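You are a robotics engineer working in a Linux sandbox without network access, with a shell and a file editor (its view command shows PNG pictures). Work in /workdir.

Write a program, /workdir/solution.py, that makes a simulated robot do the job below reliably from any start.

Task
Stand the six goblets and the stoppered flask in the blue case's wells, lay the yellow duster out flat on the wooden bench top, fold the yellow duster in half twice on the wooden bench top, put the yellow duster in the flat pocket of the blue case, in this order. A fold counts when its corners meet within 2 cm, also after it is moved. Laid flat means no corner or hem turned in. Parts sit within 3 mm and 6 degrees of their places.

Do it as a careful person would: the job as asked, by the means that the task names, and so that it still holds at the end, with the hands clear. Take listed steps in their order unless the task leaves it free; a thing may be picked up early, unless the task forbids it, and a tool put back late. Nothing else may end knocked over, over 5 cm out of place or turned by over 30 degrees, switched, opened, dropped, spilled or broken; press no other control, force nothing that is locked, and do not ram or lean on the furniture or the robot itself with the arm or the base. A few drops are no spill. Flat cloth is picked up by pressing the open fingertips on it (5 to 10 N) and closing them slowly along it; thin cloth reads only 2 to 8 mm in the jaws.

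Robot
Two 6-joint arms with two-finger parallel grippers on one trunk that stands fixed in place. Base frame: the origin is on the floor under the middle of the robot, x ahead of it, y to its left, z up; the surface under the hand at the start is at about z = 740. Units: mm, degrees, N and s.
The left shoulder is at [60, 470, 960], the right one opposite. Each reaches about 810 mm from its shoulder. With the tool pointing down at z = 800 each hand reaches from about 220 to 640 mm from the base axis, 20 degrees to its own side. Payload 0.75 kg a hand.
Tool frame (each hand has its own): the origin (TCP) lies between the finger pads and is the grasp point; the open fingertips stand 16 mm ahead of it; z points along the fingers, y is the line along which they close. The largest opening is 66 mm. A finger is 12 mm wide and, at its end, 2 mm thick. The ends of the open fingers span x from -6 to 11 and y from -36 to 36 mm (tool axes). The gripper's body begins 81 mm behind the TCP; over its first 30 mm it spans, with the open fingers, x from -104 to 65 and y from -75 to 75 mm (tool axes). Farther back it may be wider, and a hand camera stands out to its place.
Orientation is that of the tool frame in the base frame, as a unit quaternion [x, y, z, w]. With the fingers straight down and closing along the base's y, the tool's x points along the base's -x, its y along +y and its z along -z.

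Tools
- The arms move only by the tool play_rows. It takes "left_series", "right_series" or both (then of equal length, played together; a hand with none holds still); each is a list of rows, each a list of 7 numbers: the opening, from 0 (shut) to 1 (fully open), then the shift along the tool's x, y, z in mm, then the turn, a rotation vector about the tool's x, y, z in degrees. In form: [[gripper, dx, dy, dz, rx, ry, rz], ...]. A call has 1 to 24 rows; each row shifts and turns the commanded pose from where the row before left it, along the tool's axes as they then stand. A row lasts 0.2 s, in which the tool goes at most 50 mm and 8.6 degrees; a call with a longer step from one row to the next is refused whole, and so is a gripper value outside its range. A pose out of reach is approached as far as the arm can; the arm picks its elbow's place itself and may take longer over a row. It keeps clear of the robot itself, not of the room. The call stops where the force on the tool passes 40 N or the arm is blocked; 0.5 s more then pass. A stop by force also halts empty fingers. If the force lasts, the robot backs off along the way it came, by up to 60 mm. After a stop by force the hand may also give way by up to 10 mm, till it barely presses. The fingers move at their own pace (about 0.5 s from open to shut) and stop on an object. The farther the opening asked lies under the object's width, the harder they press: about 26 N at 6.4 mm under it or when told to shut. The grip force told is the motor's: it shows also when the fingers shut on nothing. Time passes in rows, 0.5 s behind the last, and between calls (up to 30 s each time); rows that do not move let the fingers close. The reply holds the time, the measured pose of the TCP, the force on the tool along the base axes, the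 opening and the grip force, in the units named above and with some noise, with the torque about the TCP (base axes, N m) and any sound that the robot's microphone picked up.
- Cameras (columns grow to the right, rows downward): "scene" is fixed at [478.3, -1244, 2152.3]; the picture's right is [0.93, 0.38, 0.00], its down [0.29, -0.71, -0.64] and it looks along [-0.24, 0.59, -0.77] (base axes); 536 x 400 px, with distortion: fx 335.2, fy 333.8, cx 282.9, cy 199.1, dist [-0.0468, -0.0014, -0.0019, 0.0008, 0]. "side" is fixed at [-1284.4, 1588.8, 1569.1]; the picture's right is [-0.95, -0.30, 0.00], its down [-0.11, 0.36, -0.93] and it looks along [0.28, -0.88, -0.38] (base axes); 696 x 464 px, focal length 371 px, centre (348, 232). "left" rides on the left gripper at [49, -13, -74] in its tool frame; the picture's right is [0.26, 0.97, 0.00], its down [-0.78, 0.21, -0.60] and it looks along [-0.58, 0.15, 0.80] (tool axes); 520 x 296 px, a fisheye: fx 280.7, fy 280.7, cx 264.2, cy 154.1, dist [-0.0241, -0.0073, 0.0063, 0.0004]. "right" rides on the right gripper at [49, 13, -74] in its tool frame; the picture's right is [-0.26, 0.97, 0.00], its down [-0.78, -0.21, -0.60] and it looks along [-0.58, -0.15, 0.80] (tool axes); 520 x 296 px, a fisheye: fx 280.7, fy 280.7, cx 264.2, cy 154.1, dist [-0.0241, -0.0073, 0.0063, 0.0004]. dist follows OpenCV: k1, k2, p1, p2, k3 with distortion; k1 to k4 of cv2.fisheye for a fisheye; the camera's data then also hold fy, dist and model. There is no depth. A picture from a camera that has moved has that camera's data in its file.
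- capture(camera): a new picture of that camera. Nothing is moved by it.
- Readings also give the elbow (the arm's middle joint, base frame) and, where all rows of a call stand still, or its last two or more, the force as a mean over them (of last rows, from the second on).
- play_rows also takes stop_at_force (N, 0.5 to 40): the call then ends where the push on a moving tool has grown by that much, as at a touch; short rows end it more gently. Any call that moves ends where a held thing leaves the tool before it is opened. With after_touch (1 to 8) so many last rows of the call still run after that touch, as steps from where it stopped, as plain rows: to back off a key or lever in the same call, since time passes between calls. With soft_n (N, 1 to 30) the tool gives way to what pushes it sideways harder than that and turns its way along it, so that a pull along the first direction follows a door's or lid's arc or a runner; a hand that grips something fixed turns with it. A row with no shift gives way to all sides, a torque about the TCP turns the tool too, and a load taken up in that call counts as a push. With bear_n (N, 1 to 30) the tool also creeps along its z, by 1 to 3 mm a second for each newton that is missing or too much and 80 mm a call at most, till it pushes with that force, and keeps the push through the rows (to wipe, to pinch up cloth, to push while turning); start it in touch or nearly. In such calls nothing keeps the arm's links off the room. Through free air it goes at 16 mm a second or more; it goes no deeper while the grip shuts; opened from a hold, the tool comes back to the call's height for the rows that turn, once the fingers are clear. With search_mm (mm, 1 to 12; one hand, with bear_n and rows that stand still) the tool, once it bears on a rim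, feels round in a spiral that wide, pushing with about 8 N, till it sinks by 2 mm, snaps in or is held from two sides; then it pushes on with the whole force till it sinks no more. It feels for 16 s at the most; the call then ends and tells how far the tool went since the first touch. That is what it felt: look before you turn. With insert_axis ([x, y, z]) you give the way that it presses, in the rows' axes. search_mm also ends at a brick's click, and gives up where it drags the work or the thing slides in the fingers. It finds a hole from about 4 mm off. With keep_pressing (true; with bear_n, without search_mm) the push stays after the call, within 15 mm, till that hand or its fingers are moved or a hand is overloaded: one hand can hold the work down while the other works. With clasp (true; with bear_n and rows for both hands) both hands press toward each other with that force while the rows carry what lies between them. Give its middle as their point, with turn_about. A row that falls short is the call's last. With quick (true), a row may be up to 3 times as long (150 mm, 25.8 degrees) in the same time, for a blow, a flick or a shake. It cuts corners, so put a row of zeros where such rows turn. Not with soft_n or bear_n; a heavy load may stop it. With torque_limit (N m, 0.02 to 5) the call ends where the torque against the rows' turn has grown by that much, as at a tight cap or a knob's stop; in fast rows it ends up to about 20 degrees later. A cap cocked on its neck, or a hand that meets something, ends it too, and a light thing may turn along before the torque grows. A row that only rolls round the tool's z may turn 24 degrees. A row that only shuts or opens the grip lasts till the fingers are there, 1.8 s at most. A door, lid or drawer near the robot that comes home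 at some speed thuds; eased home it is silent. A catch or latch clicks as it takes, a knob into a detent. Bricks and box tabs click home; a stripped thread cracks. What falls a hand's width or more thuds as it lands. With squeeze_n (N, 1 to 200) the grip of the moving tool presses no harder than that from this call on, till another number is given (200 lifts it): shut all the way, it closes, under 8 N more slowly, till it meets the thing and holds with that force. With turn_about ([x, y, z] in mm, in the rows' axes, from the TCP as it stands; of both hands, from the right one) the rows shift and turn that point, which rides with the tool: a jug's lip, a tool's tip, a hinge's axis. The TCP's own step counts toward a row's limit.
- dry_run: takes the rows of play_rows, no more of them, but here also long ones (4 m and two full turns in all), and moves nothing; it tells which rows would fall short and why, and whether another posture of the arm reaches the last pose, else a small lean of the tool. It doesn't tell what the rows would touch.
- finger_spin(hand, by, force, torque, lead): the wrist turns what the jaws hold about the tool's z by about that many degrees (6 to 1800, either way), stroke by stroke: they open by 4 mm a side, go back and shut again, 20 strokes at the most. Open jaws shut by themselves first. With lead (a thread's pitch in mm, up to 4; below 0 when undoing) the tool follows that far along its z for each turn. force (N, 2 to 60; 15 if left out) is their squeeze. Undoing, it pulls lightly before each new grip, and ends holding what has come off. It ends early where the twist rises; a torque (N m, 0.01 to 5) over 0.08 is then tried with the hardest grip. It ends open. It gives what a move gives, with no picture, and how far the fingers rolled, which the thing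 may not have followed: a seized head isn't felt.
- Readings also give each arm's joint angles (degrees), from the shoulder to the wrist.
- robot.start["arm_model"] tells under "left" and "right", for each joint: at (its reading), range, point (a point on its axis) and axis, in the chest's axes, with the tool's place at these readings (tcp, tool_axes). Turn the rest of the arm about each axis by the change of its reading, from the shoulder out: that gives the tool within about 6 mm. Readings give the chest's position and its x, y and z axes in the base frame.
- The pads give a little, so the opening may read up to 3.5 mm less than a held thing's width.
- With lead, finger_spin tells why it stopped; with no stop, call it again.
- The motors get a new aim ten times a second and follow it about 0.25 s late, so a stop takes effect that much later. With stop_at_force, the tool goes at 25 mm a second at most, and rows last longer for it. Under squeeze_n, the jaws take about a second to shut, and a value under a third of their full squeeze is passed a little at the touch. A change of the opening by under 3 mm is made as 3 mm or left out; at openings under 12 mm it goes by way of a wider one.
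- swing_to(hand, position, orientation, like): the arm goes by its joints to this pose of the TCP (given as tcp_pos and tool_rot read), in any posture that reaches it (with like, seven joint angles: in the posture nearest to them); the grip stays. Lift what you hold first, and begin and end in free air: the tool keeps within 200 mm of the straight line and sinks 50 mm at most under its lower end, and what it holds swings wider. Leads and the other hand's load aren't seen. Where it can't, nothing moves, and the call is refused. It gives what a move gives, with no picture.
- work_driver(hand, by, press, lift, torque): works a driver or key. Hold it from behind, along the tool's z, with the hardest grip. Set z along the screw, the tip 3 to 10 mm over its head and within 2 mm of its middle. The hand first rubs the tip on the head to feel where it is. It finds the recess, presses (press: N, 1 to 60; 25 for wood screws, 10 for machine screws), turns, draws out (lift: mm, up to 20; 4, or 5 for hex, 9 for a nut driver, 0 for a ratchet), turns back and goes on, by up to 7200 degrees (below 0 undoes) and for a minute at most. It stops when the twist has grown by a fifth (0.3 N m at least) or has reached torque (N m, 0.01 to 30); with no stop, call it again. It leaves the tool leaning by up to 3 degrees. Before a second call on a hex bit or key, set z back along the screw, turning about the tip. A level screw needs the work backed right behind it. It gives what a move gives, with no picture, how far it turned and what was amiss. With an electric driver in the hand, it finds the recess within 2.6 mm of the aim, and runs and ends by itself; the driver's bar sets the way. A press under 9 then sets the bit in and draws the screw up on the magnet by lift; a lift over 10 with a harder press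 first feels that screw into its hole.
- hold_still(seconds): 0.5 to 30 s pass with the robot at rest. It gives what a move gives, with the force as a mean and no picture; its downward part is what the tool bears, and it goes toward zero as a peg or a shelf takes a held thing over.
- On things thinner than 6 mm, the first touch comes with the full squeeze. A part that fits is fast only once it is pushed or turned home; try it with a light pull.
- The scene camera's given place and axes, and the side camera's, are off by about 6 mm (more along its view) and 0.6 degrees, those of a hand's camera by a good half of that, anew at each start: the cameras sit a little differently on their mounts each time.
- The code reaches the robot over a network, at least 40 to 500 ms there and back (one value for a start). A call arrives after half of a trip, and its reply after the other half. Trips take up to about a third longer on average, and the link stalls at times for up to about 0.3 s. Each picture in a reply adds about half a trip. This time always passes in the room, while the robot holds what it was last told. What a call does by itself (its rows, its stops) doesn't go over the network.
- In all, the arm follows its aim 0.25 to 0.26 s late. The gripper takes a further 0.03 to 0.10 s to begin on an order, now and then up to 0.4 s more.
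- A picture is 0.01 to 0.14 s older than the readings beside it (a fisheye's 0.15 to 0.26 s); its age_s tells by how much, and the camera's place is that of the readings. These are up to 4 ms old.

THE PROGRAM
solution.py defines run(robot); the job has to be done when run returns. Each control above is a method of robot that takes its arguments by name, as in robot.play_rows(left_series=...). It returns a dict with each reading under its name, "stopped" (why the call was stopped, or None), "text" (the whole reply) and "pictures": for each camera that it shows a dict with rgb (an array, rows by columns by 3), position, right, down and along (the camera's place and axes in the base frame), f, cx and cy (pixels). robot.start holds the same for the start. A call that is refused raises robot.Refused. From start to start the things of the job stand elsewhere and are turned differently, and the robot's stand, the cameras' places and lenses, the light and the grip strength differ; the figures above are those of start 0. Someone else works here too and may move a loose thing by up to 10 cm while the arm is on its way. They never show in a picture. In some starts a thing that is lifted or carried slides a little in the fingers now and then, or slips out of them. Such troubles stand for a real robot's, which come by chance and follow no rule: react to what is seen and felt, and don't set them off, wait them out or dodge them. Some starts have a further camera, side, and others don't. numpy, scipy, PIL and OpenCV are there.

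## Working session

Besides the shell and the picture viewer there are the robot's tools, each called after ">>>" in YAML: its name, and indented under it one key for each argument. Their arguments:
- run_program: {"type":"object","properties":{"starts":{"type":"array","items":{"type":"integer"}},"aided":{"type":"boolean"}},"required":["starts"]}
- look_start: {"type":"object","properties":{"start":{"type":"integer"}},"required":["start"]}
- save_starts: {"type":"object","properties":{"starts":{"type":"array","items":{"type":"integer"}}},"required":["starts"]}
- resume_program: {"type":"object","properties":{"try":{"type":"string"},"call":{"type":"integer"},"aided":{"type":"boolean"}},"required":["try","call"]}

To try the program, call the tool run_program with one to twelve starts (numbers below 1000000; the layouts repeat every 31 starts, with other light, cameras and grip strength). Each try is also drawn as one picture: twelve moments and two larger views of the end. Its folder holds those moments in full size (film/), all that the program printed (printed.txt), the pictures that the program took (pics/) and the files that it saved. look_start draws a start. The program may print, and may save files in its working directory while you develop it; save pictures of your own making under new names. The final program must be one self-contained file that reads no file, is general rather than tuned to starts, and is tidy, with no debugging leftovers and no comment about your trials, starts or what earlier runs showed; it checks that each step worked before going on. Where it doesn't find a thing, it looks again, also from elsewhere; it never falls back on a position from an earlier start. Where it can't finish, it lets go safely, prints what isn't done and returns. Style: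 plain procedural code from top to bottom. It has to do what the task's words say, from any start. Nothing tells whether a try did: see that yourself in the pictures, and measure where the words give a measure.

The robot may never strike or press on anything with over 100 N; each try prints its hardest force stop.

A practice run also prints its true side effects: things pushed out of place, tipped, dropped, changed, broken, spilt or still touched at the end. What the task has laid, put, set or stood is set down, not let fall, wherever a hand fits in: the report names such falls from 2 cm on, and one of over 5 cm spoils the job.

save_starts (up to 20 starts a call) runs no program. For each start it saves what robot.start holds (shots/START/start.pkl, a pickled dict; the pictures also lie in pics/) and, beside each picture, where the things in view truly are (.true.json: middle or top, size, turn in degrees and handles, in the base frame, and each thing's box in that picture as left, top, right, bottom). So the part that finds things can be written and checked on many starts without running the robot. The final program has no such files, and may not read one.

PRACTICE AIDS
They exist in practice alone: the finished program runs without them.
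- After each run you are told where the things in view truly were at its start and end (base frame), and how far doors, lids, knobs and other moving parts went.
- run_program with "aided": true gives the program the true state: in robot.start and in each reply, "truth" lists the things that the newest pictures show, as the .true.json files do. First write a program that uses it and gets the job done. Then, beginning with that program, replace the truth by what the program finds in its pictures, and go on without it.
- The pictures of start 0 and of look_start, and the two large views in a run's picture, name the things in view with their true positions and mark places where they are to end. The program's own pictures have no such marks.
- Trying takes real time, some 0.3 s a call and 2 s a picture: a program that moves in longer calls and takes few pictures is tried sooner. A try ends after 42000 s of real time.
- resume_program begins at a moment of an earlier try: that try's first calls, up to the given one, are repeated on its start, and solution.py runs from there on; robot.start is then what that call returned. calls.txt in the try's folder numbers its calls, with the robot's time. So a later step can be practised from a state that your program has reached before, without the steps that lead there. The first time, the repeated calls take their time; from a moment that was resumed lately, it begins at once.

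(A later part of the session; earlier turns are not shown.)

```bash
cd /workdir && cat dg.sh lq.sh; wc -l src/*.py; nproc
```

```text
#!/bin/bash
# dg.sh RUN : digest
for r in /workdir/runs/$1*; do echo "== ${r##*/}"; grep -h "SET DONE\|SPREAD\|MISHAP\|FLAT\|TENT\|FOLD\|PACKED\|STOPPED\|NOT CLEAR\|real time\|File\|trouble\|over the edge" $r/log.txt | sed 's/\.0\b//g; s/, /,/g; s/np.float64//g; s/corners \[\[.*\]\] //; s/ {}//; s/area [0-9]* //' | cut -c1-150; done
#!/bin/bash
# lq.sh RUN : terse log of the set phase
grep -v "place \|goblet \[.*\] \[\|flask \[\|travel at\|\] case [0-9]\|resting\|stray\|\] *at \[\| side \|plan -inf\|MARK" /workdir/runs/$1/log.txt | sed 's/array//g; s/  */ /g; s/\[ /[/g; s/\. /  /g; s/\.\]/]/g; s/\.,/,/g; s/  */ /g' | cut -c1-${2:-130}
   438 src/a_core.py
   340 src/b_see.py
    78 src/c_room.py
   278 src/d_cloth_see.py
   250 src/e_cloth.py
   371 src/f_flat.py
   295 src/f_fold.py
   111 src/f_pack.py
   408 src/g_set_see.py
   603 src/h_set.py
    40 src/i_run.py
    36 src/t_again.py
     7 src/t_cloth.py
    28 src/t_drop.py
    27 src/t_dropflask.py
     7 src/t_fold.py
     6 src/t_fold1.py
     6 src/t_full.py
     7 src/t_lib.py
     7 src/t_pack.py
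    23 src/t_pinch.py
    10 src/t_plug.py
     7 src/t_plugv.py
    11 src/t_respread.py
    11 src/t_scrape.py
     5 src/t_set.py
    18 src/t_tent.py
    10 src/t_unfold.py
   196 src/z_dev.py
  3634 total
2
```

```bash
cd /workdir && for s in 200 202 204 209 211 66 72 130 3 208 210 206; do echo "== $s"; grep -h "COCK\|SET DONE\|MISHAP\|FOLD1\|FOLD2\|TOP edges\|PACKED\|RISE\|STOPPED\|CLOTH DONE\|File\|FLAT" runs/102_start$s/log.txt | sed 's/\.0\b//g; s/, /,/g; s/np.float64//g; s/corners \[\[.*\]\] //; s/ {}//; s/area [0-9]* //' | cut -c1-140; done
```

```text
== 200
[298 587s] COCK 38 15
[353 665s] SET DONE
[604 1195s] FLAT open 0.96 top 752 sides [270,267,264,270,381,377]
[649 1283s] FOLD1 sides [140,286,139,276] dents [2,7,10,3] open 0.50 APART [5,8]
[698 1397s] FOLD2 sides [141,145,140,139] dents [2,4,4,1] open 0.27 APART [2,4,11,13,14,16]
[701 1400s] TOP edges 0 0 0 inset 62
[735 1493s] PACKED sides [131,136,143,140] dents [2,1,4,4] open 0.26 APART [1,3,13,14,16,17]
[741 1509s] RISE -2.2 254 251 196
[741 1509s] CLOTH DONE
[928 1871s] MISHAP it keeps hanging doubled
[940 1903s] solution.py",line 3343,in run | File "solution.py",line 3443,in main | File "solution.py",line 2142,in see_to_duster | File "sol
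== 202
[198 392s] COCK 38 5
[256 485s] SET DONE
[375 769s] FLAT open 0.96 top 752 sides [265,267,272,273,387,374]
[412 848s] FOLD1 sides [138,294,141,281] dents [2,8,13,12] open 0.51 APART [17,17]
[413 849s] MISHAP the corners do not meet after the first fold
[515 1094s] FLAT open 0.98 top 749 sides [264,273,276,267,386,378]
[557 1183s] MISHAP its halves came out unequal
[568 1204s] FLAT open 0.98 top 748 sides [266,271,277,269,385,380]
[615 1312s] FOLD1 sides [140,287,140,284] dents [8,13,4,3] open 0.50 APART [13,25]
[674 1456s] FOLD2 sides [130,151,148,139] dents [3,8,5,7] open 0.26 APART [13,14,19,20,22,26]
[677 1459s] TOP edges 0.183 351 45 inset 62
[677 1459s] MISHAP a corner has flopped over in the second fold
[886 1900s] File "solution.py",line 3343,in run | File "solution.py",line 3443,in main | File "solution.py",line 2148,in see_to_duster | Fil
== 204
[230 437s] COCK 38 5
[284 524s] SET DONE
[393 778s] FLAT open 0.96 top 749 sides [263,272,275,267,390,371]
[430 855s] FOLD1 sides [140,286,138,281] dents [2,10,3,2] open 0.50 APART [9,11]
[484 978s] FOLD2 sides [141,147,141,137] dents [1,5,3,2] open 0.26 APART [7,7,8,10,15,18]
[487 981s] TOP edges 0 0 0 inset 62
[521 1078s] PACKED sides [112,135,126,144] dents [7,0,1,8] open 0.23 APART [5,7,8,10,16,16]
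[527 1096s] RISE -0.9 245 243 196
[527 1096s] CLOTH DONE
[791 1691s] FLAT open 0.96 top 753 sides [257,266,269,274,378,376]
[838 1796s] FOLD1 sides [140,284,138,281] dents [3,6,6,1] open 0.50 APART [3,6]
[881 1887s] FOLD2 sides [141,146,139,139] dents [2,4,3,2] open 0.27 APART [4,7,8,8,13,14]
[884 1890s] TOP edges 0 0 0 inset 62
[887 1900s] 3,in main | File "solution.py",line 2153,in see_to_duster | File "solution.py",line 2092,in carry_to_pocket | File "solution.py"
== 209
[202 326s] COCK 38 0
[260 398s] SET DONE
[450 776s] FLAT open 0.98 top 747 sides [273,274,271,269,388,381]
[497 862s] FOLD1 sides [138,284,142,283] dents [1,6,3,1] open 0.50 APART [5,6]
[543 956s] FOLD2 sides [140,143,145,141] dents [0,4,5,4] open 0.26 APART [4,4,5,6,7,8]
[546 959s] TOP edges 0 0 0 inset 62
[631 1139s] PACKED sides [139,132,139,141] dents [4,5,1,3] open 0.26 APART [3,10,13,16,18,19]
[637 1155s] RISE 15.1 275 298 193
[637 1155s] MISHAP it does not lie neatly in the pocket
[923 1724s] FLAT open 0.97 top 752 sides [276,266,260,267,386,370]
[969 1806s] FOLD1 sides [143,294,137,275] dents [3,12,11,9] open 0.50 APART [14,24]
[970 1807s] MISHAP the corners do not meet after the first fold
[1025 1909s] File "solution.py",line 3343,in run | File "solution.py",line 3443,in main | File "solution.py",line 2148,in see_to_duster | Fi
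== 211
[198 396s] COCK -52 20
[255 496s] SET DONE
[390 820s] FLAT open 0.95 top 752 sides [271,271,274,252,384,372]
[438 925s] FOLD1 sides [138,288,143,276] dents [2,17,6,1] open 0.51 APART [14,24]
[439 927s] MISHAP the corners do not meet after the first fold
[568 1240s] FLAT open 0.97 top 750 sides [268,267,271,270,387,374]
[617 1344s] FOLD1 sides [140,286,142,279] dents [2,9,6,3] open 0.50 APART [11,11]
[667 1455s] FOLD2 sides [142,148,143,140] dents [4,4,5,2] open 0.26 APART [4,9,11,14,18,22]
[670 1460s] TOP edges 0 0 0 inset 62
[705 1562s] PACKED sides [135,139,119,138] dents [5,2,4,3] open 0.24 APART [5,5,5,12,16,17]
[711 1580s] RISE 0.6 249 250 198
[711 1580s] CLOTH DONE
[842 1904s] File "solution.py",line 3343,in run | File "solution.py",line 3443,in main | File "solution.py",line 2148,in see_to_duster | Fil
== 66
[206 357s] COCK 38 20
[262 433s] SET DONE
[475 890s] FLAT open 0.97 top 754 sides [272,261,271,272,381,380]
[504 947s] MISHAP a pinch missed
[529 995s] FLAT open 0.96 top 748 sides [261,269,272,271,382,376]
[576 1088s] FOLD1 sides [140,281,142,278] dents [2,6,7,2] open 0.51 APART [5,6]
[615 1174s] FOLD2 sides [142,141,142,141] dents [4,3,3,2] open 0.26 APART [3,4,5,6,7,10]
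[618 1177s] TOP edges 0 0 0 inset 62
[654 1270s] PACKED sides [136,136,122,143] dents [5,4,0,6] open 0.24 APART [3,4,4,6,7,10]
[660 1286s] RISE -4.2 255 250 192
[660 1286s] CLOTH DONE
[781 1555s] FLAT open 0.98 top 748 sides [272,272,269,270,388,378]
[824 1630s] MISHAP its halves came out unequal
[848 1674s] FLAT open 0.98 top 749 sides [274,269,269,263,381,379]
[894 1763s] MISHAP its halves came out unequal
[939 1850s] FLAT open 0.99 top 748 sides [272,268,273,268,382,383]
[967 1906s] tion.py",line 3443,in main | File "solution.py",line 2153,in see_to_duster | File "solution.py",line 1894,in first_fold | File "
== 72
[213 396s] COCK 128 20
[268 477s] SET DONE
[444 887s] FLAT open 0.98 top 750 sides [272,272,272,268,387,380]
[491 975s] FOLD1 sides [136,278,137,282] dents [6,1,8,1] open 0.50 APART [8,8]
[546 1102s] FOLD2 sides [142,142,141,140] dents [3,1,4,3] open 0.26 APART [2,5,5,6,7,7]
[549 1105s] TOP edges 0 0 0 inset 62
[584 1198s] PACKED sides [140,135,134,138] dents [4,5,0,3] open 0.26 APART [1,3,4,4,6,6]
[590 1215s] RISE -10.9 260 246 193
[590 1215s] CLOTH DONE
[822 1715s] FLAT open 0.96 top 753 sides [273,268,269,265,380,380]
[866 1800s] MISHAP its halves came out unequal
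[906 1887s] FLAT open 0.96 top 751 sides [269,268,275,266,383,380]
[912 1901s] lution.py",line 3443,in main | File "solution.py",line 2153,in see_to_duster | File "solution.py",line 1894,in first_fold | File
== 130
[199 375s] COCK 128 20
[256 465s] SET DONE
[412 840s] FLAT open 0.96 top 752 sides [266,264,272,272,383,376]
[450 913s] FOLD1 sides [143,279,137,276] dents [0,7,3,1] open 0.49 APART [3,8]
[496 1020s] FOLD2 sides [141,141,142,140] dents [1,5,3,5] open 0.27 APART [1,3,3,9,10,12]
[499 1024s] TOP edges 0 0 0 inset 62
[535 1126s] PACKED sides [126,137,117,139] dents [7,4,2,6] open 0.22 APART [2,3,3,7,7,9]
[541 1143s] RISE -3 249 245 196
[541 1143s] CLOTH DONE
[702 1531s] FLAT open 0.96 top 755 sides [264,266,270,270,390,367]
[745 1612s] MISHAP its halves came out unequal
[761 1644s] FLAT open 0.97 top 755 sides [265,260,274,276,389,370]
[810 1745s] FOLD1 sides [140,297,139,273] dents [2,15,9,12] open 0.49 APART [16,28]
[811 1747s] MISHAP the corners do not meet after the first fold
[883 1906s] in | File "solution.py",line 2148,in see_to_duster | File "solution.py",line 1638,in spread | File "solution.py",line 1590,in ta
== 3
[203 403s] COCK 38 0
[258 496s] SET DONE
[361 748s] FLAT open 0.96 top 750 sides [271,261,266,273,386,371]
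[419 891s] FOLD1 sides [142,287,142,277] dents [0,14,4,2] open 0.51 APART [11,16]
[420 893s] MISHAP the corners do not meet after the first fold
[852 1907s] File "solution.py",line 3343,in run | File "solution.py",line 3443,in main | File "solution.py",line 2148,in see_to_duster | Fil
== 208
[212 434s] COCK 218 20
[233 470s] SET DONE
[329 699s] FLAT open 0.97 top 749 sides [267,272,272,267,390,372]
[366 769s] FOLD1 sides [139,285,142,276] dents [0,8,6,2] open 0.51 APART [9,11]
[418 888s] FOLD2 sides [140,142,143,140] dents [1,2,3,3] open 0.26 APART [3,6,7,8,9,9]
[421 891s] TOP edges 0 0 0 inset 62
[456 992s] PACKED sides [139,134,135,138] dents [4,2,0,2] open 0.26 APART [4,4,4,6,7,7]
[462 1010s] RISE -0.8 259 258 194
[462 1010s] CLOTH DONE
[692 1561s] FLAT open 0.98 top 748 sides [270,274,274,268,385,383]
[729 1640s] FOLD1 sides [139,283,142,280] dents [1,5,9,0] open 0.50 APART [4,5]
[766 1722s] FOLD2 sides [143,141,143,143] dents [4,2,2,2] open 0.26 APART [3,6,7,8,12,13]
[769 1726s] TOP edges 0 0 0 inset 62
[805 1827s] PACKED sides [128,140,114,142] dents [5,6,2,1] open 0.23 APART [3,3,9,11,12,14]
[811 1845s] RISE 3 260 264 195
[811 1845s] CLOTH DONE
[834 1905s] 8,in main | File "solution.py",line 1630,in spread | File "solution.py",line 1448,in take_duster | File "solution.py",line 1424,
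== 210
[340 764s] STOPPED not all of the goblets,the flask and its stopper could be found and reached
[631 1358s] FLAT open 0.99 top 749 sides [270,271,271,271,384,381]
[651 1401s] MISHAP the duster does not lie as it should
[667 1432s] FLAT open 0.99 top 751 sides [267,273,273,268,385,379]
[724 1538s] FOLD1 sides [140,286,141,281] dents [4,6,7,1] open 0.50 APART [5,6]
[781 1657s] FOLD2 sides [141,147,142,142] dents [3,6,4,1] open 0.27 APART [5,7,8,11,15,17]
[784 1660s] TOP edges 0 0 0 inset 62
[820 1748s] PACKED sides [141,134,135,138] dents [3,4,0,3] open 0.25 APART [4,6,8,8,14,16]
[826 1764s] RISE -1.7 256 254 196
[826 1764s] CLOTH DONE
[922 1942s] File "solution.py",line 3343,in run | File "solution.py",line 3448,in main | File "solution.py",line 1637,in spread | File "solu
== 206
[236 463s] COCK -52 20
[464 851s] STOPPED not all of the goblets,the flask and its stopper could be found and reached
[767 1415s] MISHAP it keeps hanging doubled
[1005 1910s] File "solution.py",line 3343,in run | File "solution.py",line 3443,in main | File "solution.py",line 2148,in see_to_duster | Fi
```

```bash
cd /workdir && ./lq.sh 102_start210 150 | awk -F'[][ ]' '{print}' | sed -n '1,400p' | grep -n "" | awk -F: '$1>0' | tail -n +1 | grep -v "^[0-9]*:\[[4-9][0-9][0-9] " | tail -120 | cut -c1-160
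```

```text
1:[5 6s] view 0 right fits 273 off [-18.6 -7.2 -2.2 2.3 -2.6 -1.5]
2:[7 8s] view 1 right fits 269 off [0 -1.6 -1.5 0.1 -0.1 0.1]
3:[9 10s] view 2 right fits 247 off [1.1 -2.8 0.2 0.2 -0.1 0.2]
4:[11 13s] view 3 right fits 307 off [-0 -0.6 0.6 0.3 -0.2 -0.4]
5:[13 15s] view 4 right fits 304 off [-1.2 -0.3 -2.4 0.2 -0 0 ]
6:[15 18s] view 5 right fits 268 off [-0.6 0.1 -1 0 -0.1 0.2]
7:[17 20s] view 6 right fits 284 off [0.6 1 0.9 -0.1 0 0 ]
8:[20 26s] view 7 left fits 281 off [10.2 -0.8 5.6 -3.3 1.5 1 ]
9:[22 28s] view 8 left fits 255 off [-0.2 -0.7 -0.3 -0.1 0.1 0 ]
10:[24 30s] view 9 left fits 283 off [2.5 -0.5 0.9 -0.1 -0.1 0.2]
11:[26 33s] view 10 left fits 210 off [-0.1 -0.1 -1.1 -0.2 0.2 0.1]
12:[28 36s] view 11 left fits 306 off [0.6 0.4 -0 -0.1 0 -0.1]
13:[38 59s] plan 17.3 ['goblet', (([589, -382, 758]), -90, 39), (([571, 54, 826]), 48, 50)]
14:[41 64s] take goblet [0.6 0.4 1.3 1.2 -0 -0.7] 0.51
15:[44 69s] shut 32.0 [2.4 -1.1 0.3 -0.2 -0.4 -0.1]
16:[47 78s] held [0.2 1.3 1.1 -0.1 -0.6 0 ] 0.67
17:[49 80s] held [0 0.2 0.2 0.4 -0.4 0 ] 0.54
18:[50 84s] down [0.4 -0.7 0.7] [-5.7 -4.7 7.6] 32.0
19:[61 104s] plan 19.2 ['goblet', (([483, -156, 806]), -60, 40), (([516, 57, 822]), 48, 40)]
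20:[64 109s] take goblet [0.2 0.3 0.3 0.2 -0 -0 ] 0.85
21:[67 114s] shut 32.0 [-1 -0.4 -0.3 0.1 0.2 -0.1]
22:[69 119s] slid? 0.43 [1 -0 -8 -1 1 -0] 0.59
23:[69 119s] held [-0.5 -1.6 -6.4 -1.1 -0 -0 ] 0.43
24:[71 123s] held [1.6 0.9 -1.6 0.2 0.8 -0 ] 0.72
25:[72 126s] down [-0.3 -1.1 0.7] [-13 -13.2 4.3] 31.7
26:[83 146s] plan 20.7 ['goblet', (([530, -243, 805]), 24, 25), (([516, 10, 821]), 60, 25)]
27:[86 152s] take goblet [-0.7 0.9 0.8 0.2 0 -0 ] 0.87
28:[89 156s] shut 32.3 [0.5 0.6 -0.2 0.3 -0.2 -0.2]
29:[92 163s] held [1.6 2.2 -1 -0.2 -0.4 -0 ] 0.68
30:[94 165s] held [0.3 0.1 0.3 0.3 -0.3 0 ] 0.63
31:[95 168s] down [-0.5 -1.2 0 ] [-17.1 -15.2 1.6] 32.0
32:[106 186s] plan 21.9 ['goblet', (([404, -174, 805]), 36, 20), (([576, -86, 821]), 36, 20)]
33:[109 192s] take goblet [-0.4 -0 1.1 -0.1 -0 0 ] 0.85
34:[112 197s] shut 32.0 [0.1 1.5 0.5 0.4 -0.1 -0.3]
35:[114 200s] held [2.2 0.5 -0.4 -0.5 -0.8 -0 ] 0.59
36:[116 202s] held [0.8 0.4 -0.3 -0.3 -0.4 -0 ] 0.66
37:[117 205s] down [-1.1 -1 -0.2] [-17.7 -12.6 0.8] 32.0
38:[128 224s] plan 21.5 ['goblet', (([405, -260, 805]), 24, 15), (([516, -38, 821]), 60, 15)]
39:[131 230s] take goblet [-0.2 0.9 0.9 -0.1 -0.2 0 ] 0.81
40:[134 234s] shut 32.3 [0.1 0.4 0.9 0.1 0.1 0.1]
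41:[136 238s] held [0.4 1.9 0.4 0.9 -0.5 0 ] 0.75
42:[138 240s] held [0.1 0.1 -0 0.1 -0.1 0 ] 0.8
43:[139 243s] down [-2 -1.5 0.7] [-17.2 -15.7 1.3] 32.3
44:[150 262s] plan 18.5 ['goblet', (([350, -295, 805]), -12, 20), (([516, -86, 821]), 60, 20)]
45:[153 267s] take goblet [-0.2 1.2 -0.5 -0.3 0.4 -0 ] 0.87
46:[156 272s] shut 32.0 [0.2 0.8 0.7 0.3 -0.1 -0.4]
47:[158 276s] held [-0.6 0.1 2.5 0.1 -1 0 ] 0.7
48:[160 277s] held [0.6 0.9 -0.1 0.7 -0.2 0 ] 0.66
49:[161 281s] down [-0.4 -0.9 0.1] [-13.2 -9.3 2 ] 32.0
50:[172 299s] plan 21.3 ['flask', (([557, -169, 860]), 24, 35), (([574, -16, 875]), 36, 35)]
51:[177 307s] shut 21.4 [-0.2 0.2 -1 -0.1 0.1 0 ]
52:[178 311s] stopped: stopped in row 16 (right hand): the held thing left the tool; the commanded pose is now the measured one
53:[340 764s] STOPPED not all of the goblets, the flask and its stopper could be found and reached
54:[348 802s] map view 131 n 5 area 18266.0 open 0.25
55:[348 802s] flat? 18266 sides [199 156 134 129] dents [11.9 25.8 12.2 19.9] hollow 33.7 doubt 0
56:[348 802s] SPREAD
57:[352 810s] pinch left [470 375 744] yaw 27 tilt 0 down [0.1 -1.6 2.3 -0.2 -0.3 0 ] [1.7 0.1 10.4]
58:[355 816s] width 1.9
59:[368 837s] lowest right [387 60 1160] views 3 hang 209 angle 88 ('c2', 'err', ([1, -2, 3]), 'others', ([-3, 105, 106, 193]))
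60:[368 837s] clamp right [395 68 1186 118 150 93] cost -35.3 of -43.3 opening 66.0
61:[373 849s] clamped 1.6 span 190 corners in tool [[15.0, -2.0, -6.0], [55.0, 80.0, 65.0]]
```

```bash
cd /workdir && cat src/h_set.py
```

```text
# ---------------------------------------------------------------- moving the goblets, the flask and its stopper

# For each kind: heights at which it is held, the point of the fingers that holds it, the opening before and after.
# A fallen flask is held by its neck or its belly.
HOLDS = dict(goblet=((47, 52), (3, 0, 0), 54, 42), flask=((104,), (3, 0, 2), 50, 38), stopper=((20.5,), (4, 0, 11), 42, 32),
             neck=((87,), (3, 0, 6), 50, 38), belly=((40,), (3, 0, 4), FULL, FULL))
RODS = dict(goblet=[(0, 60, 17)], flask=[(0, 66, 25.5), (66, 107, 12.5)], stopper=[(0, 24, 11), (24, 39, 6)])
# A thing's way down to its place: aside, above, lean. The low edge of its foot enters a well first and finds the wall.
STRAIGHT = [(0, height, 0) for height in (26, 20, 15, 11, 8, 5, 2, 0, -2)]
WAYS_IN = dict(
    goblet=[(4.5, 30, 16), (4.5, 23, 16), (4.5, 17, 16), (4.5, 13, 16), (4.5, 10.5, 16), (3, 9.5, 16), (1, 8.5, 16),
            (-1, 7, 16), (-1.5, 5, 13), (-1, 3, 9), (-0.5, 1.5, 5), (0, -0.5, 2), (0, -2, 0)],
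    flask=[(4, 30, 9), (4, 23, 9), (4, 17, 9), (4, 13, 9), (4, 10.5, 9), (2.5, 9.5, 9), (1, 9, 9),
           (-0.5, 8, 8), (-1.5, 6.5, 6), (-1, 4.5, 3), (-0.5, 2, 1), (0, 0, 0), (0, -2, 0)],
    stopper=STRAIGHT)
ANY_TURN = range(-180, 180, 12)


def rods_of(things):
    return [(carry(thing["T"], a * UP), carry(thing["T"], b * UP), radius)
            for thing in things for a, b, radius in RODS[thing["kind"]]]


def rods_about(things, but=None):
    """What stands in the way: the stopper's block and these things."""
    block = carry(WORLD["board"], [*BLOCK, BOARD])
    return [(block, block + 14 * UP, 19)] + rods_of([thing for thing in things if thing is not but])


def is_upright(T):
    return T[2, 2] > 0.9


def on_end(T):
    return abs(T[2, 2]) > 0.9


def tidied(T):
    """The same pose of a thing; if it lies, with its y axis level."""
    return T if is_upright(T) else pose(T[:3, 3], turn(2, heading(T[:3, 2])) @ turn(1, np.degrees(np.arccos(T[2, 2]))))


def uprighting(T):
    """The shortest turn that sets a leaning thing upright."""
    axis = np.cross(T[:3, 2], UP)
    return spin(np.degrees(np.arcsin(length(axis))) * unit(axis))


def lies_in_case(thing):
    return not is_upright(thing["T"]) and any(support(point) > BOARD for point in carry(thing["T"], skin(thing["kind"])))


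def hold_of(kind, grip):
    """The entry of HOLDS to which a grip belongs."""
    return HOLDS[kind if kind != "flask" or grip[2, 3] > 95 else "neck" if grip[2, 3] > 65 else "belly"]


def opening_for(thing, grip):
    """How wide the fingers open to take a thing."""
    before, after = hold_of(thing["kind"], grip)[2:]
    return max(before - 9 * (not is_upright(thing["T"])) - min(WORLD["daring"], 4), after - 3)


def room_for(points, rods):
    return min(rod_distance(points, *rod).min() for rod in rods)


def grips_on(thing):
    """Ways to hold a thing: poses of the tool in its frame."""
    heights, pad = HOLDS[thing["kind"]][:2]
    holds, angles = [(heights, pad)], [(0, tilt) for tilt in range(0, 51, 5)]
    if not is_upright(thing["T"]) and thing.get("place") != "mouth":
        holds = [HOLDS["belly"][:2], HOLDS["neck"][:2]] if thing["kind"] == "flask" else [(heights, np.maximum(pad, (0, 0, 6)))]
        angles = [(yaw, tilt) for yaw in (0, 180) for tilt in range(-130, 131, 5)
                  if (thing["T"][:3, :3] @ aimed(yaw, tilt))[2, 2] < -0.6]
    return [pose(height * UP - aimed(*both) @ pad, aimed(*both))
            for heights, pad in holds for height in heights for both in angles]


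def backed_off(T):
    """The pose from which the hand looks at what it is about to take at T."""
    return shifted(T, 22 * UP - 38 * T[:3, 2])


def ease(T):
    """From 0 down: how much the right arm is cramped, stretched or twisted at T."""
    if not reachable("right", T):
        return -np.inf
    q = true_joints("right", T, USUAL)
    wrist = T[:3, 3] - LINKS[5, 2] * T[:3, 2] - shoulder("right")
    limits = max(250 - length(wrist[:2]), 0) / 15 + max(44 - q[2], 0) / 2 + max(30 - q[4], 0) / 4
    return -limits - abs(q[3]) / 60 - abs(q[5]) / 60


def best_turn(T, grip, turns, width, rods, least=2):
    """For a thing at T that may be turned on the spot: the merit of the best pose of the tool, and that pose."""
    best = (-np.inf, None)
    for angle in turns:
        at = nudged(T, np.r_[0, 0, 0, angle * (T[:3, 2] if on_end(T) else UP)]) @ grip
        poses = backed_off(at), shifted(at, 35 * UP), shifted(at, 5 * toward(bearing("right", at[:3, 3])) - 4 * UP)
        if ease(at) + 12 > best[0] and all(reachable("right", P) for P in poses):
            room = clearance("right", at, width, rods)
            if room > least and min(clearance("right", P, width, rods) for P in poses[:2]) > least + 1:
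                tried = sum(length(gap(at, P)) < 25 for P in WORLD["in vain"])
                best = max(best, (min(room, 12) + ease(at) - 6 * tried, at), key=lambda entry: entry[0])
    return best


def plan_transfer(candidates, goal, things):
    """Which of these things to bring to the goal, and how: (thing, grip, tool's pose to take it, its pose at the goal)."""
    best, placings = (-np.inf, None), {}
    for thing in candidates:
        rods = rods_about(things, thing)
        fallen = rods_about([other for other in things if not is_upright(other["T"])], thing)
        placed = carry(goal, skin(thing["kind"]))
        if room_for(placed[-24:], rods) < 0 or room_for(placed, fallen) < 3:
            continue
        for grip in grips_on(thing):
            before, after = opening_for(thing, grip), hold_of(thing["kind"], grip)[3]
            if grip.tobytes() not in placings:
                placings[grip.tobytes()] = best_turn(goal, grip, ANY_TURN, after, rods)
            merit, leave = placings[grip.tobytes()]
            merit -= 5 * (1 + grip[2, 2]) + length((thing["T"] - goal)[:2, 3]) / 200 + 20 * (thing["share"] < 0.5)
            for roll in (0, -12, 12, -24, 24) if thing["kind"] == "flask" and not on_end(thing["T"]) else (0,):
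                hold, worth = pose((0, 0, 0), turn(2, roll)) @ grip, merit - abs(roll) / 8
                if worth + 12 > best[0]:
                    T, turns = thing["T"], ANY_TURN if on_end(thing["T"]) else [0]
                    if thing.get("place") == "mouth":        # it is only set upright, not turned
                        T, turns = pose(T[:3, 3], uprighting(T).T @ (leave @ inverse(hold))[:3, :3]), [0]
                    more, at = best_turn(T, hold, turns, before, rods, 2 - WORLD["daring"])
                    if worth + more > best[0]:
                        best = (worth + more, (thing, hold, at, leave @ inverse(hold)))
    dev_print("plan", round(best[0], 1), best[1] and [best[1][0]["kind"]] + [(T[:3, 3].round(), round(heading(T[:2, 1]) - 90), round(np.degrees(np.arccos(-T[2, 2])))) for T in (best[1][2], best[1][3] @ best[1][1])])  #DEV
    return best[1]


def plan_straightening(stopper, goal, others):
    """As next_job, for a stopper that sits cocked in the flask. Where the wrist cannot undo all its lean, it undoes a part."""
    collar, lean = HOLDS["stopper"][0][0] * UP, spin_of(uprighting(stopper["T"]).T)
    for share in (1, 0.75, 0.5, 0.25, 0):
        T = pose(carry(stopper["T"], collar), spin(share * lean)) @ pose(-collar)
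        plan = plan_transfer([dict(stopper, T=T)], goal, others)
        if plan:
            return (*plan, "mouth", others)
    return None


def free_places(kind, things):
    """Poses on free felt for a thing that needs another grip: standing, then lying level on either side."""
    spots = carry(WORLD["board"], level_grid(-90, 100, -260, -160, BOARD, 30.0).reshape(-1, 3))
    rods = rods_about(things)
    spots = sorted(spots, key=lambda spot: -min(room_for(spot[None] + 10 * UP, rods), 90) + 0.1 * abs(spot[0] - 450))[:3]
    lying = [pose(spot + RADIUS[kind] * UP, turn(1, 90) @ turn(2, roll)) @ pose(-HEIGHT[kind] / 2 * UP)
             for spot in spots for roll in (0, 180)]
    return [pose(spot) for spot in spots] + lying


def next_job(things):
    """The next transfer, with the place that it fills, if any, and the other things; None if there is none."""
    home = {thing["place"]: thing["T"] for thing in things if thing.get("home")}
    goals = [(kind, well, well_pose(well)) for kind, well in PLACES if well not in home]
    if FLASK_WELL in home and "mouth" not in home:
        goals.append(("stopper", "mouth", pose(carry(home[FLASK_WELL], PLUGGED[:3, 3]))))
    for kind, place, goal in goals:
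        loose = [dict(thing, T=tidied(thing["T"])) for thing in things if thing["kind"] == kind and not thing.get("home")]
        scene = loose + [thing for thing in things if thing["kind"] != kind or thing.get("home")]
        for thing in loose:
            if thing.get("place") == "mouth":
                return plan_straightening(thing, goal, scene[len(loose):])
        lying = [thing for thing in loose if not is_upright(thing["T"])]
        urgent, asides = [thing for thing in lying if lies_in_case(thing)], free_places(kind, things)
        ways = [(lying, T, None) for T in asides if kind == "flask" and is_upright(T)]
        ways += [(urgent, goal, place)] + [(urgent, T, None) for T in asides]
        ways += [(loose, goal, place)] + [(lying, T, None) for T in asides]
        for candidates, T, filled in ways:
            plan = plan_transfer(candidates, T, scene) if candidates else None
            if plan:
                return (*plan, filled, [thing for thing in scene if thing is not plan[0]])
    return None


def travel(T, rods, load=None):
    """Bring the right hand to T: up, across and down, as low as it and its load stay clear, if possible even should
    the load slide down in the fingers."""
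    anchor("right")
    start, width = tool("right"), max(ARM["right"]["width"], ARM["right"]["grip"])
    goal = true_joints("right", T, USUAL)

    def room(q, sag=0):
        P = true_tool("right", q)
        points = carry(P, np.vstack([FINGERTIP] + ([] if load is None else [load, load + sag * UP])))
        return min(clearance("right", P, width, rods), case_distance(points).min(), points[:, 2].min() - BENCH,
                   room_for(points, rods))

    if goal is None:
        raise Trouble("a pose of the right hand is out of its reach")
    first_room, last_room = (min(room(q) - 2, 1) for q in (ARM["right"]["q"], goal))
    heights = min(start[2, 3], T[2, 3]) + np.array([0, 20, 35, 50, 65, 80, 100, 125, 150, 180, 220])
    for sag, height in product((0,) if load is None else (20, 0), heights):
        first, last = (raised("right", P, height - P[2, 3]) if height > P[2, 3] else P for P in (start, T))
        up = joint_path("right", line(start, first, 16))
        down = joint_path("right", [T] + line(T, last, 16), goal)
        if up is None or down is None:
            continue
        across = joint_path("right", line(first, last, 26), up[-1])
        if across is None or np.abs(across[-1] - down[-1]).max() > 1:
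            across = joint_line("right", down[-1], up[-1])
        if (all(room(q, sag) > 7 for q in up[-1:] + across)
                and all(room(q) > least for path, least in ((up[1:], first_room), (down[2:], last_room)) for q in path)):
            dev_print("travel at", round(height), "sag", sag, "rows", len(up), len(across), len(down))  #DEV
            return follow({"right": up * (first is not start) + across + down[-2::-1] * (last is not T)}, rest=1)
    raise Trouble("the right hand finds no clear way")


# Where to look: the frame and the spot in it, the camera's heading and its distance.
SET_VIEWS = [("case", 120, 30, 20, 350), ("case", 90, 30, 55, 340), ("board", -30, -290, 30, 370), ("board", 0, -180, -25, 370)]
MORE_VIEWS = [("board", 170, -330, 0, 330), ("board", -120, -340, -30, 330), ("board", -140, -170, 60, 330),
              ("case", -70, 20, 60, 330), ("case", -50, -10, 10, 330), ("board", 170, -130, 25, 300)]
FROM_ABOVE, FROM_THE_SIDE = range(-15, 45, 5), range(30, 50, 5)


def viewpoint(spot, yaw, distance, tilts=FROM_ABOVE):
    """A pose from which the right camera shows a spot, at the first of these tilts that the arm takes with ease."""
    poses = [viewing_pose("right", spot, yaw, tilt, distance) for tilt in tilts]
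    return next((T for T in poses if ease(T) > -4), poses[-1])


def close_views(spot, nearest, tilts):
    """Pictures of a spot from near by and from three sides."""
    views = []
    ARM["right"]["grip"] = FULL
    for yaw in bearing("right", spot) + np.array([-50, 0, 50]):
        poses = (viewpoint(spot, yaw, distance, tilts) for distance in range(nearest, 300, 20))
        at = next((P for P in poses if ease(P) > -6 and clearance("right", P, FULL) > 18), None)
        if at is not None:
            travel(at, WORLD["rods"])
            play({"right": still_rows("right", 1)})
            views.append(snap("right"))
            views[-1]["tag"] = "plug" if tilts is not FROM_ABOVE else "close"  #DEV
            follow_case(views[-1], 0.3)
    return views


def examine(kind, T, things):
    """Look closely for a thing that may lie at T; returns it in a list if it is there."""
    views = close_views(middle_of(kind, T), 190, FROM_ABOVE)
    leave_out(views, things)
    found, merit = fit_stray(views, kind, carry(T, SEEN_AT[kind] * UP)) if views else (None, 0)
    for view in views: view["things"] = [dict(kind=kind, T=found)] * (found is not None); view["others"] = things  #DEV
    if merit > (0.24 if kind == "flask" else 0.3):
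        return [dict(kind=kind, T=found, share=1.0, examined=True)]
    WORLD["misses"].append(middle_of(kind, T))
    return []


def check_stopper(things):
    """If the stopper may be in the flask, look closely from the side at how it sits; returns the things anew."""
    flask = next((thing["T"] for thing in things if thing.get("place") == FLASK_WELL), None)
    others = [thing for thing in things if thing.get("place") != "mouth"]
    if flask is None or "stopper" not in missing_from(others) and "mouth" not in WORLD["seated"]:
        return things
    if WORLD.get("plugged") and len(others) < len(things):
        return others + WORLD["plugged"]
    WORLD["rods"] += rods_of([dict(kind="stopper", T=flask @ PLUGGED)])
    found = found_in_mouth(close_views(carry(flask, 105 * UP), 150, FROM_THE_SIDE), flask)
    WORLD["plugged"] = [thing for thing in found if thing["home"]]
    return [thing for thing in others if thing["kind"] != "stopper" or not found] + found


def survey_set(spots=SET_VIEWS, sought=("goblet",)):
    """Look over case and board, and closely wherever a missing thing of the sought kinds may lie; returns all found."""
    views = []
    for frame, x, y, yaw, distance in spots:
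        T = viewpoint(carry(WORLD[frame], [x, y, RIM]), yaw, distance)
        ARM["right"]["grip"] = FULL
        if views:
            go("right", T, rest=2)
        else:
            travel(T, WORLD.get("rods") or rods_about([]))
        views.append(snap("right"))
< truncated lines 283-316 >
... 4, 3, 8, 8, 1), 6.0), key=lambda fit: fit[1])
    dev_print("take", kind, T is not None and gap(T, thing["T"]).round(1), round(share, 2)); view["things"] = [dict(kind=kind, T=T)] * (T is not None); view["tag"] = "take"  #DEV
    return tidied(T) if share > (0.2 if kind == "flask" and thing.get("examined") else 0.4) else None


def take(kind, T, at, planned):
    """Close the fingers at `at` on the thing at T; returns the pose of the tool in its frame, or None."""
    why = move("right", at, speed=12, rest=1)
    if length(gap(tool("right"), at)[:3]) > 1.5 and not why:
        why = move("right", at, rest=1)
    dev_print(" at", gap(tool("right"), at).round(1))  #DEV
    if why or length(gap(tool("right"), at)[:3]) > 5:
        return None
    held = inverse(tool("right")) @ T
    held[1, 3] -= carry(held, hold_of(kind, planned)[0][0] * UP)[1]
    set_grip("right", 0)
    dev_print(" shut", ARM["right"]["width"], gap(tool("right"), at).round(1))  #DEV
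    grip = inverse(held)
    return pose([0, 0, 0], turn(2, heading(planned[:2, 1]) - heading(grip[:2, 1]))) @ grip if holding() else None


def holding():
    return ARM["right"]["width"] > 12


def firmly_held(load):
    """Whether the held thing lies well on the pads, so that the fingers can press it down."""
    heights, pad = HOLDS[load["kind"]][:2]
    return length(carry(load["grip"], np.array(pad, float)) - heights[0] * UP) < 6 and load["grip"][2, 2] < -0.55


def see_held(load, others):
    """Look at the held thing and note how it lies in the fingers now; returns the picture, or None if it does not show."""
    view, kind = snap("right"), load["kind"]
    hand = view["T"] @ inverse(mount("right"))
    held = hand @ inverse(load["grip"])

    def fit(guess, spread):
        T, share = fit_thing([view], kind, guess, spread, 5.0)
        return T, share * min(len(edges_in_view(view, kind, T)[0]) / len(edges_in_view(view, kind, held)[0]), 1)

    T, share = fit(held, (2, 2, 3, 4, 4, 1))
    if share < 0.52:
        heights, pad = hold_of(kind, load["grip"])[:2]
        guesses = [hand @ pose(np.add(pad, (x, 0, z)), turn(1, angle) @ load["grip"][:3, :3].T) @ pose(-heights[0] * UP)
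                   for angle, x, z in product(range(-63, 64, 9), range(-8, 9, 4), range(-16, 29, 4))]
        guesses.sort(key=lambda guess: -find_thing_edges(view, kind, guess, 2.0)[3].sum())
        slid = max((fit(guess, (3, 3, 3, 5, 5, 1)) for guess in guesses[:14]), key=lambda found: found[1])
        dev_print("slid?", round(share, 2), gap(slid[0], held).round(), round(slid[1], 2))  #DEV
        T, share = slid if slid[1] > max(share + 0.18, 0.5) else (T if share > 0.33 else held, share)
    dev_print("held", gap(T, held).round(1), round(share, 2)); view["things"] = [dict(kind=kind, T=T)]; view["tag"] = "held"  #DEV
    load["grip"] = inverse(T) @ hand
    leave_out([view], [dict(kind=kind, T=T)])
    view["hidden"] = thing_shadow(view, others + [dict(kind=kind, T=T)]) | finger_shadow(view)
    return view if share > 0.17 else None


def way_down(goal, grip, way, side):
    """The tool's poses that lead a held thing to its goal, leaning toward `side` on the way."""
    return [pose(goal[:3, 3] - aside * toward(side) + height * UP, spin(lean * toward(side + 90)) @ goal[:3, :3]) @ grip
            for aside, height, lean in way]


def best_side(kind, goal, grip, way, rods):
    """The side toward which a thing leans best; if all is equal, toward the camera."""
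    def merit(side):
        poses = way_down(goal, grip, way, side)[:8:3]
        room = min(min(clearance("right", P, hold_of(kind, grip)[3] - 8, rods), room_for(carry(P @ inverse(grip), skin(kind)), rods))
                   for P in poses)
        return min(room, 10) + min(ease(P) for P in poses) + 2 * toward(side) @ (goal @ grip)[:3, 0]
    return max(range(0, 360, 15), key=merit)


def goal_in_view(view, goal, others):
    """Where a goal in a well or in the flask's mouth lies for the arm, as a picture from above it shows."""
    if goal[2, 3] > RIM:
        flask = next(other["T"] for other in others if other["kind"] == "flask")
        T, share = fit_thing([view], "flask", flask, (2, 2, 1, 0.5, 0.5, 0.5), 4.0)
        dev_print(" flask", gap(T, flask).round(1), round(share, 2)); view["things"].append(dict(kind="flask", T=T))  #DEV
        return carry(T, PLUGGED[:3, 3]) if share > 0.3 else goal[:3, 3]
    modelled, case = view["T"], WORLD["case"]
    follow_case(view, 1.0)
    goal[:] = WORLD["case"] @ inverse(case) @ goal
    return carry(modelled @ inverse(view["T"]), goal[:3, 3])


def press_down(T):
    """Press the right hand down toward T, harder step by step, and keep it from wandering aside meanwhile."""
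    arm = ARM["right"]
    aim = joints_for("right", arm["command"], arm["q"])
    for _ in range(10):
        here, places, axes = chain("right", arm["q"])
        above = tool("right")[2, 3] - T[2, 3]
        level = true_joints("right", shifted(T, above * UP), arm["q"])
        if arm["force"][2] > (18 if above < -3 else 27) or length(arm["force"]) > 33 or level is None:
            break
        levers = np.cross(axes, here[:3, 3] - places)[:, 2] / 1000
        aim = aim + 0.7 * (level - arm["q"]) - 3.5 * np.degrees(levers / STIFFNESS)
        rows = rows_between(arm["command"], chain("right", aim)[0], arm["grip"])
        arm["command"] = chain("right", aim)[0]
        if play({"right": rows + still_rows("right", 2)}):
            return
        dev_press(T, aim)  #DEV
    arm["command"], pressing = chain("right", arm["q"])[0], arm["command"]
    play({"right": rows_between(pressing, arm["command"], arm["grip"])})


def bring_over(load, goal, way, rods):
    """Carry the held thing to a little above where its way down begins; returns the side toward which it leans."""
    side = best_side(load["kind"], goal, load["grip"], way, rods)
    first = way_down(goal, load["grip"], way, side)[0]
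    travel(raised("right", first, 22), rods, carry(inverse(load["grip"]), skin(load["kind"])))
    return side


def lower_by_touch():
    """Lower the right hand till what it holds bears on something, and let go."""
    anchor("right")
    height = support(tip_of("right")) + 10 - tip_of("right")[2]
    move("right", raised("right", tool("right"), height), speed=8, stop_at_force=12)
    set_grip("right", np.clip(ARM["right"]["width"] + 14, 46, FULL))


def put_down(load, goal, place, others):
    """Bring the held thing to its goal and let go of it there; it stays in the hand if it will not go down."""
    kind, rods = load["kind"], rods_about(others)
    way, offsets = WAYS_IN[kind] if place else STRAIGHT, [(0, 0, 0), (0, 0, 0), (-1.5, 0, 0)]
    drift = 1.3 * (place == "mouth") * toward(bearing("right", goal[:3, 3]))     # of the hand, on a straight way down
    side = bring_over(load, goal, way, rods)
    for _ in range(9):
        if not holding() or not offsets:
            return
        grip, view = load["grip"], see_held(load, others)
        if view is None:
            return
        spot = goal_in_view(view, goal, others) if place else goal[:3, 3]
        poses = way_down(pose(spot - drift + turn(2, side) @ offsets[0], goal[:3, :3]), load["grip"], way, side)
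        if length(gap(grip, load["grip"])[3:]) > 8 or joint_path("right", poses) is None:
            _, leave = best_turn(goal, load["grip"], ANY_TURN, hold_of(kind, grip)[3], rods)
            if leave is None:
                return
            goal = leave @ inverse(load["grip"])
            side = bring_over(load, goal, way, rods)
            continue
        if length(gap(tool("right"), poses[0])[:3]) > 12:
            move("right", poses[0], speed=12, rest=1)
            continue
        dev_print(" side", side, "aim", (spot - goal[:3, 3]).round(1), offsets[0])  #DEV
        why = trace("right", poses, rest=1)
        miss = (tool("right") @ inverse(load["grip"]))[:3, 3] - spot
        if place == "mouth" and 8 < miss[2] < 16 and not why:     # it bears on the lip, and may slide in from there
            dev_print(" lip down", miss @ turn(2, side))  #DEV
            why = trace("right", [shifted(poses[-1], 4 * UP - share * miss * (1, 1, 0)) for share in (0, 0.15, 0.3)], rest=1)
        above = (tool("right") @ inverse(load["grip"]))[2, 3] - spot[2]
        dev_print(" down", ((tool("right") @ inverse(load["grip"]))[:3, 3] - spot) @ turn(2, side), ARM["right"]["force"], ARM["right"]["width"])  #DEV
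        if above < (8 if place == "mouth" else 2.5 if place else 5) and not why:
            if place == "mouth" and firmly_held(load):
                press_down(shifted(poses[-1], 2 * UP + drift))
            WORLD["seated"] += [place] * holding()
            WORLD["rods"] = rods + rods_of([dict(kind=kind, T=goal)])
            load.clear()
            set_grip("right", hold_of(kind, grip)[3])
            return
        if why:
            move("right", raised("right", tool("right"), 12))
            anchor("right")
        move("right", poses[0], speed=8, rest=1)
        offsets = offsets[1:] if above < 15 else []


def press_home(T, goal):
    """Straighten the held stopper where it sits at T in the flask, press it home and let go. A pull might lift the flask."""
    straight = pose([*goal[:2, 3], T[2, 3]], uprighting(T) @ T[:3, :3]) @ inverse(T) @ tool("right")
    way = [P for P in line(tool("right"), straight, n=10) if reachable("right", P)]
    dev_print("straighten", len(way), gap(straight, tool("right")).round(1))  #DEV
    if way and not move("right", way[-1], speed=5, rest=1):
        press_down(shifted(way[-1], (goal[2, 3] - T[2, 3]) * UP))
    WORLD["seated"].append("mouth")
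    set_grip("right", HOLDS["stopper"][3])


def set_aside(load, others):
    """Put a held thing that did not go into its place down on free felt, standing or else lying."""
    for spot in free_places(load["kind"], others):
        _, leave = best_turn(spot, load["grip"], ANY_TURN, hold_of(**load)[3], rods_about(others))
        if leave is not None:
            put_down(load, leave @ inverse(load["grip"]), None, others)
            if load and holding():
                lower_by_touch()
            return load.clear()


def back_off():
    """Draw the right hand out from what it has put down or missed."""
    T = tool("right")
    move("right", backed_off(T) if reachable("right", backed_off(T)) else raised("right", T, 50), speed=14)


def transfer(thing, planned, at, goal, place, others):
    """Take a thing and put it down at its goal. Returns the things anew if it lay otherwise than planned."""
    kind, load, in_mouth = thing["kind"], {}, thing.get("place") == "mouth"
    if not (on_end(thing["T"]) or thing.get("examined")) and (kind != "goblet" or lies_in_case(thing)):
        return others + examine(kind, thing["T"], others)
    WORLD["in vain"].append(at)
    T = look_closely(thing, planned, at, others)
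    if T is None:
        WORLD["misses"].append(middle_of(kind, thing["T"]))
        return None
    if T[:3, 2] @ thing["T"][:3, 2] < 0.97:
        return others + [dict(thing, T=T, share=1.0)]
    grip = take(kind, T, shifted(at, T[:3, 3] - thing["T"][:3, 3]) if on_end(T) or in_mouth else T @ planned, planned)
    if grip is not None and in_mouth:
        press_home(T, goal)
    elif grip is not None:
        WORLD["seated"] = [filled for filled in WORLD["seated"] if filled not in (place, thing.get("place"))]
        load.update(kind=kind, grip=grip)
        try:
            put_down(load, goal, place, others)
        except Trouble as trouble:
            dev_print("trouble", trouble)  #DEV
            tell("The %s did not go into its place: %s." % (kind, trouble))
        if load and holding():
            WORLD["in vain"].append(goal @ planned)
            set_aside(load, others)
        if load and holding():
            raise Trouble("the %s in the right hand cannot be put down" % kind)
    if grip is None or load:
        set_grip("right", opening_for(thing, planned))
    back_off()
    return None


def roll_free(thing, others):
    """Roll a fallen goblet that no grip suits away from what it lies against, with the shut fingertips at its stem."""
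    T, rods, ways = tidied(thing["T"]), rods_about(others), []
    for side, yaw, tilt in product((1, -1), (0, 180), (-10, 0, 10)):
        R = aimed(heading(T[:3, 2]) + yaw, tilt)
        first, last = (pose(carry(T, [-2, side * y, 17]) - R @ FINGERTIP, R) for y in (-8, 20))
        bowl = carry(T, [[0, side * y, height] for y in (28, 45) for height in (0, 60)])
        room = min(min(clearance("right", P, 0, rods) for P in (first, last)), 4)
        ways.append((ease(first) + ease(last) + room + min(case_distance(bowl).min(), room_for(bowl, rods)), room, first, last))
    merit, room, first, last = max(ways, key=lambda way: way[0])
    dev_print("roll free", T[:3, 3].round(), round(merit, 1), round(room, 1), (last - first)[:3, 3].round())  #DEV
    if merit > -5 and room > -2:
        set_grip("right", 0)
        travel(shifted(first, 40 * UP), rods_about(others + [thing]))
        for P in (first, last, shifted(last, 50 * UP)):
            move("right", P, speed=6, rest=1)


def free_fallen(things):
    """Roll free a fallen goblet, if there is one."""
    for thing in things:
        others = [other for other in things if other is not thing]
        if thing["kind"] == "goblet" and not on_end(thing["T"]):
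            for found in [thing] if thing.get("examined") else examine("goblet", thing["T"], others):
                return roll_free(found, others)


def stand_set():
    """Stand the goblets and the flask in their wells and the stopper in the flask."""
    things, searches = survey_set(), 0
    for _ in range(40):
        dev_mark("set%d" % _)  #DEV
        if sum(bool(thing.get("home")) for thing in things) == len(PLACES) + 1:
            dev_print("SET DONE")  #DEV
            return
        if WORLD["seated"].count("mouth") > 4 or any(thing.get("place") == "mouth" and thing["T"][2, 2] < 0 for thing in things):
            raise Trouble("the stopper is jammed in the flask")
        job = next_job(things)
        if job and not searches and job[0]["kind"] != "goblet" and "goblet" in missing_from(things):
            job = None           # the missing goblet might lie in the way
        searches += job is None
        WORLD["daring"] = min(2 * searches, 6)       # so much less room is then asked for round a fallen thing
        if searches > 6:
            break
        try:
            if job is None:
                free_fallen(things)
                things = survey_set(SET_VIEWS + MORE_VIEWS[::(-1) ** searches], tuple(SHAPES))
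            else:
                things = transfer(*job) or survey_set()
        except Trouble as trouble:
            dev_print("trouble", trouble)  #DEV
            if ARM["right"]["grip"] == 0 and holding():
                raise
            things = survey_set()
    raise Trouble("not all of the goblets, the flask and its stopper could be found and reached")
```

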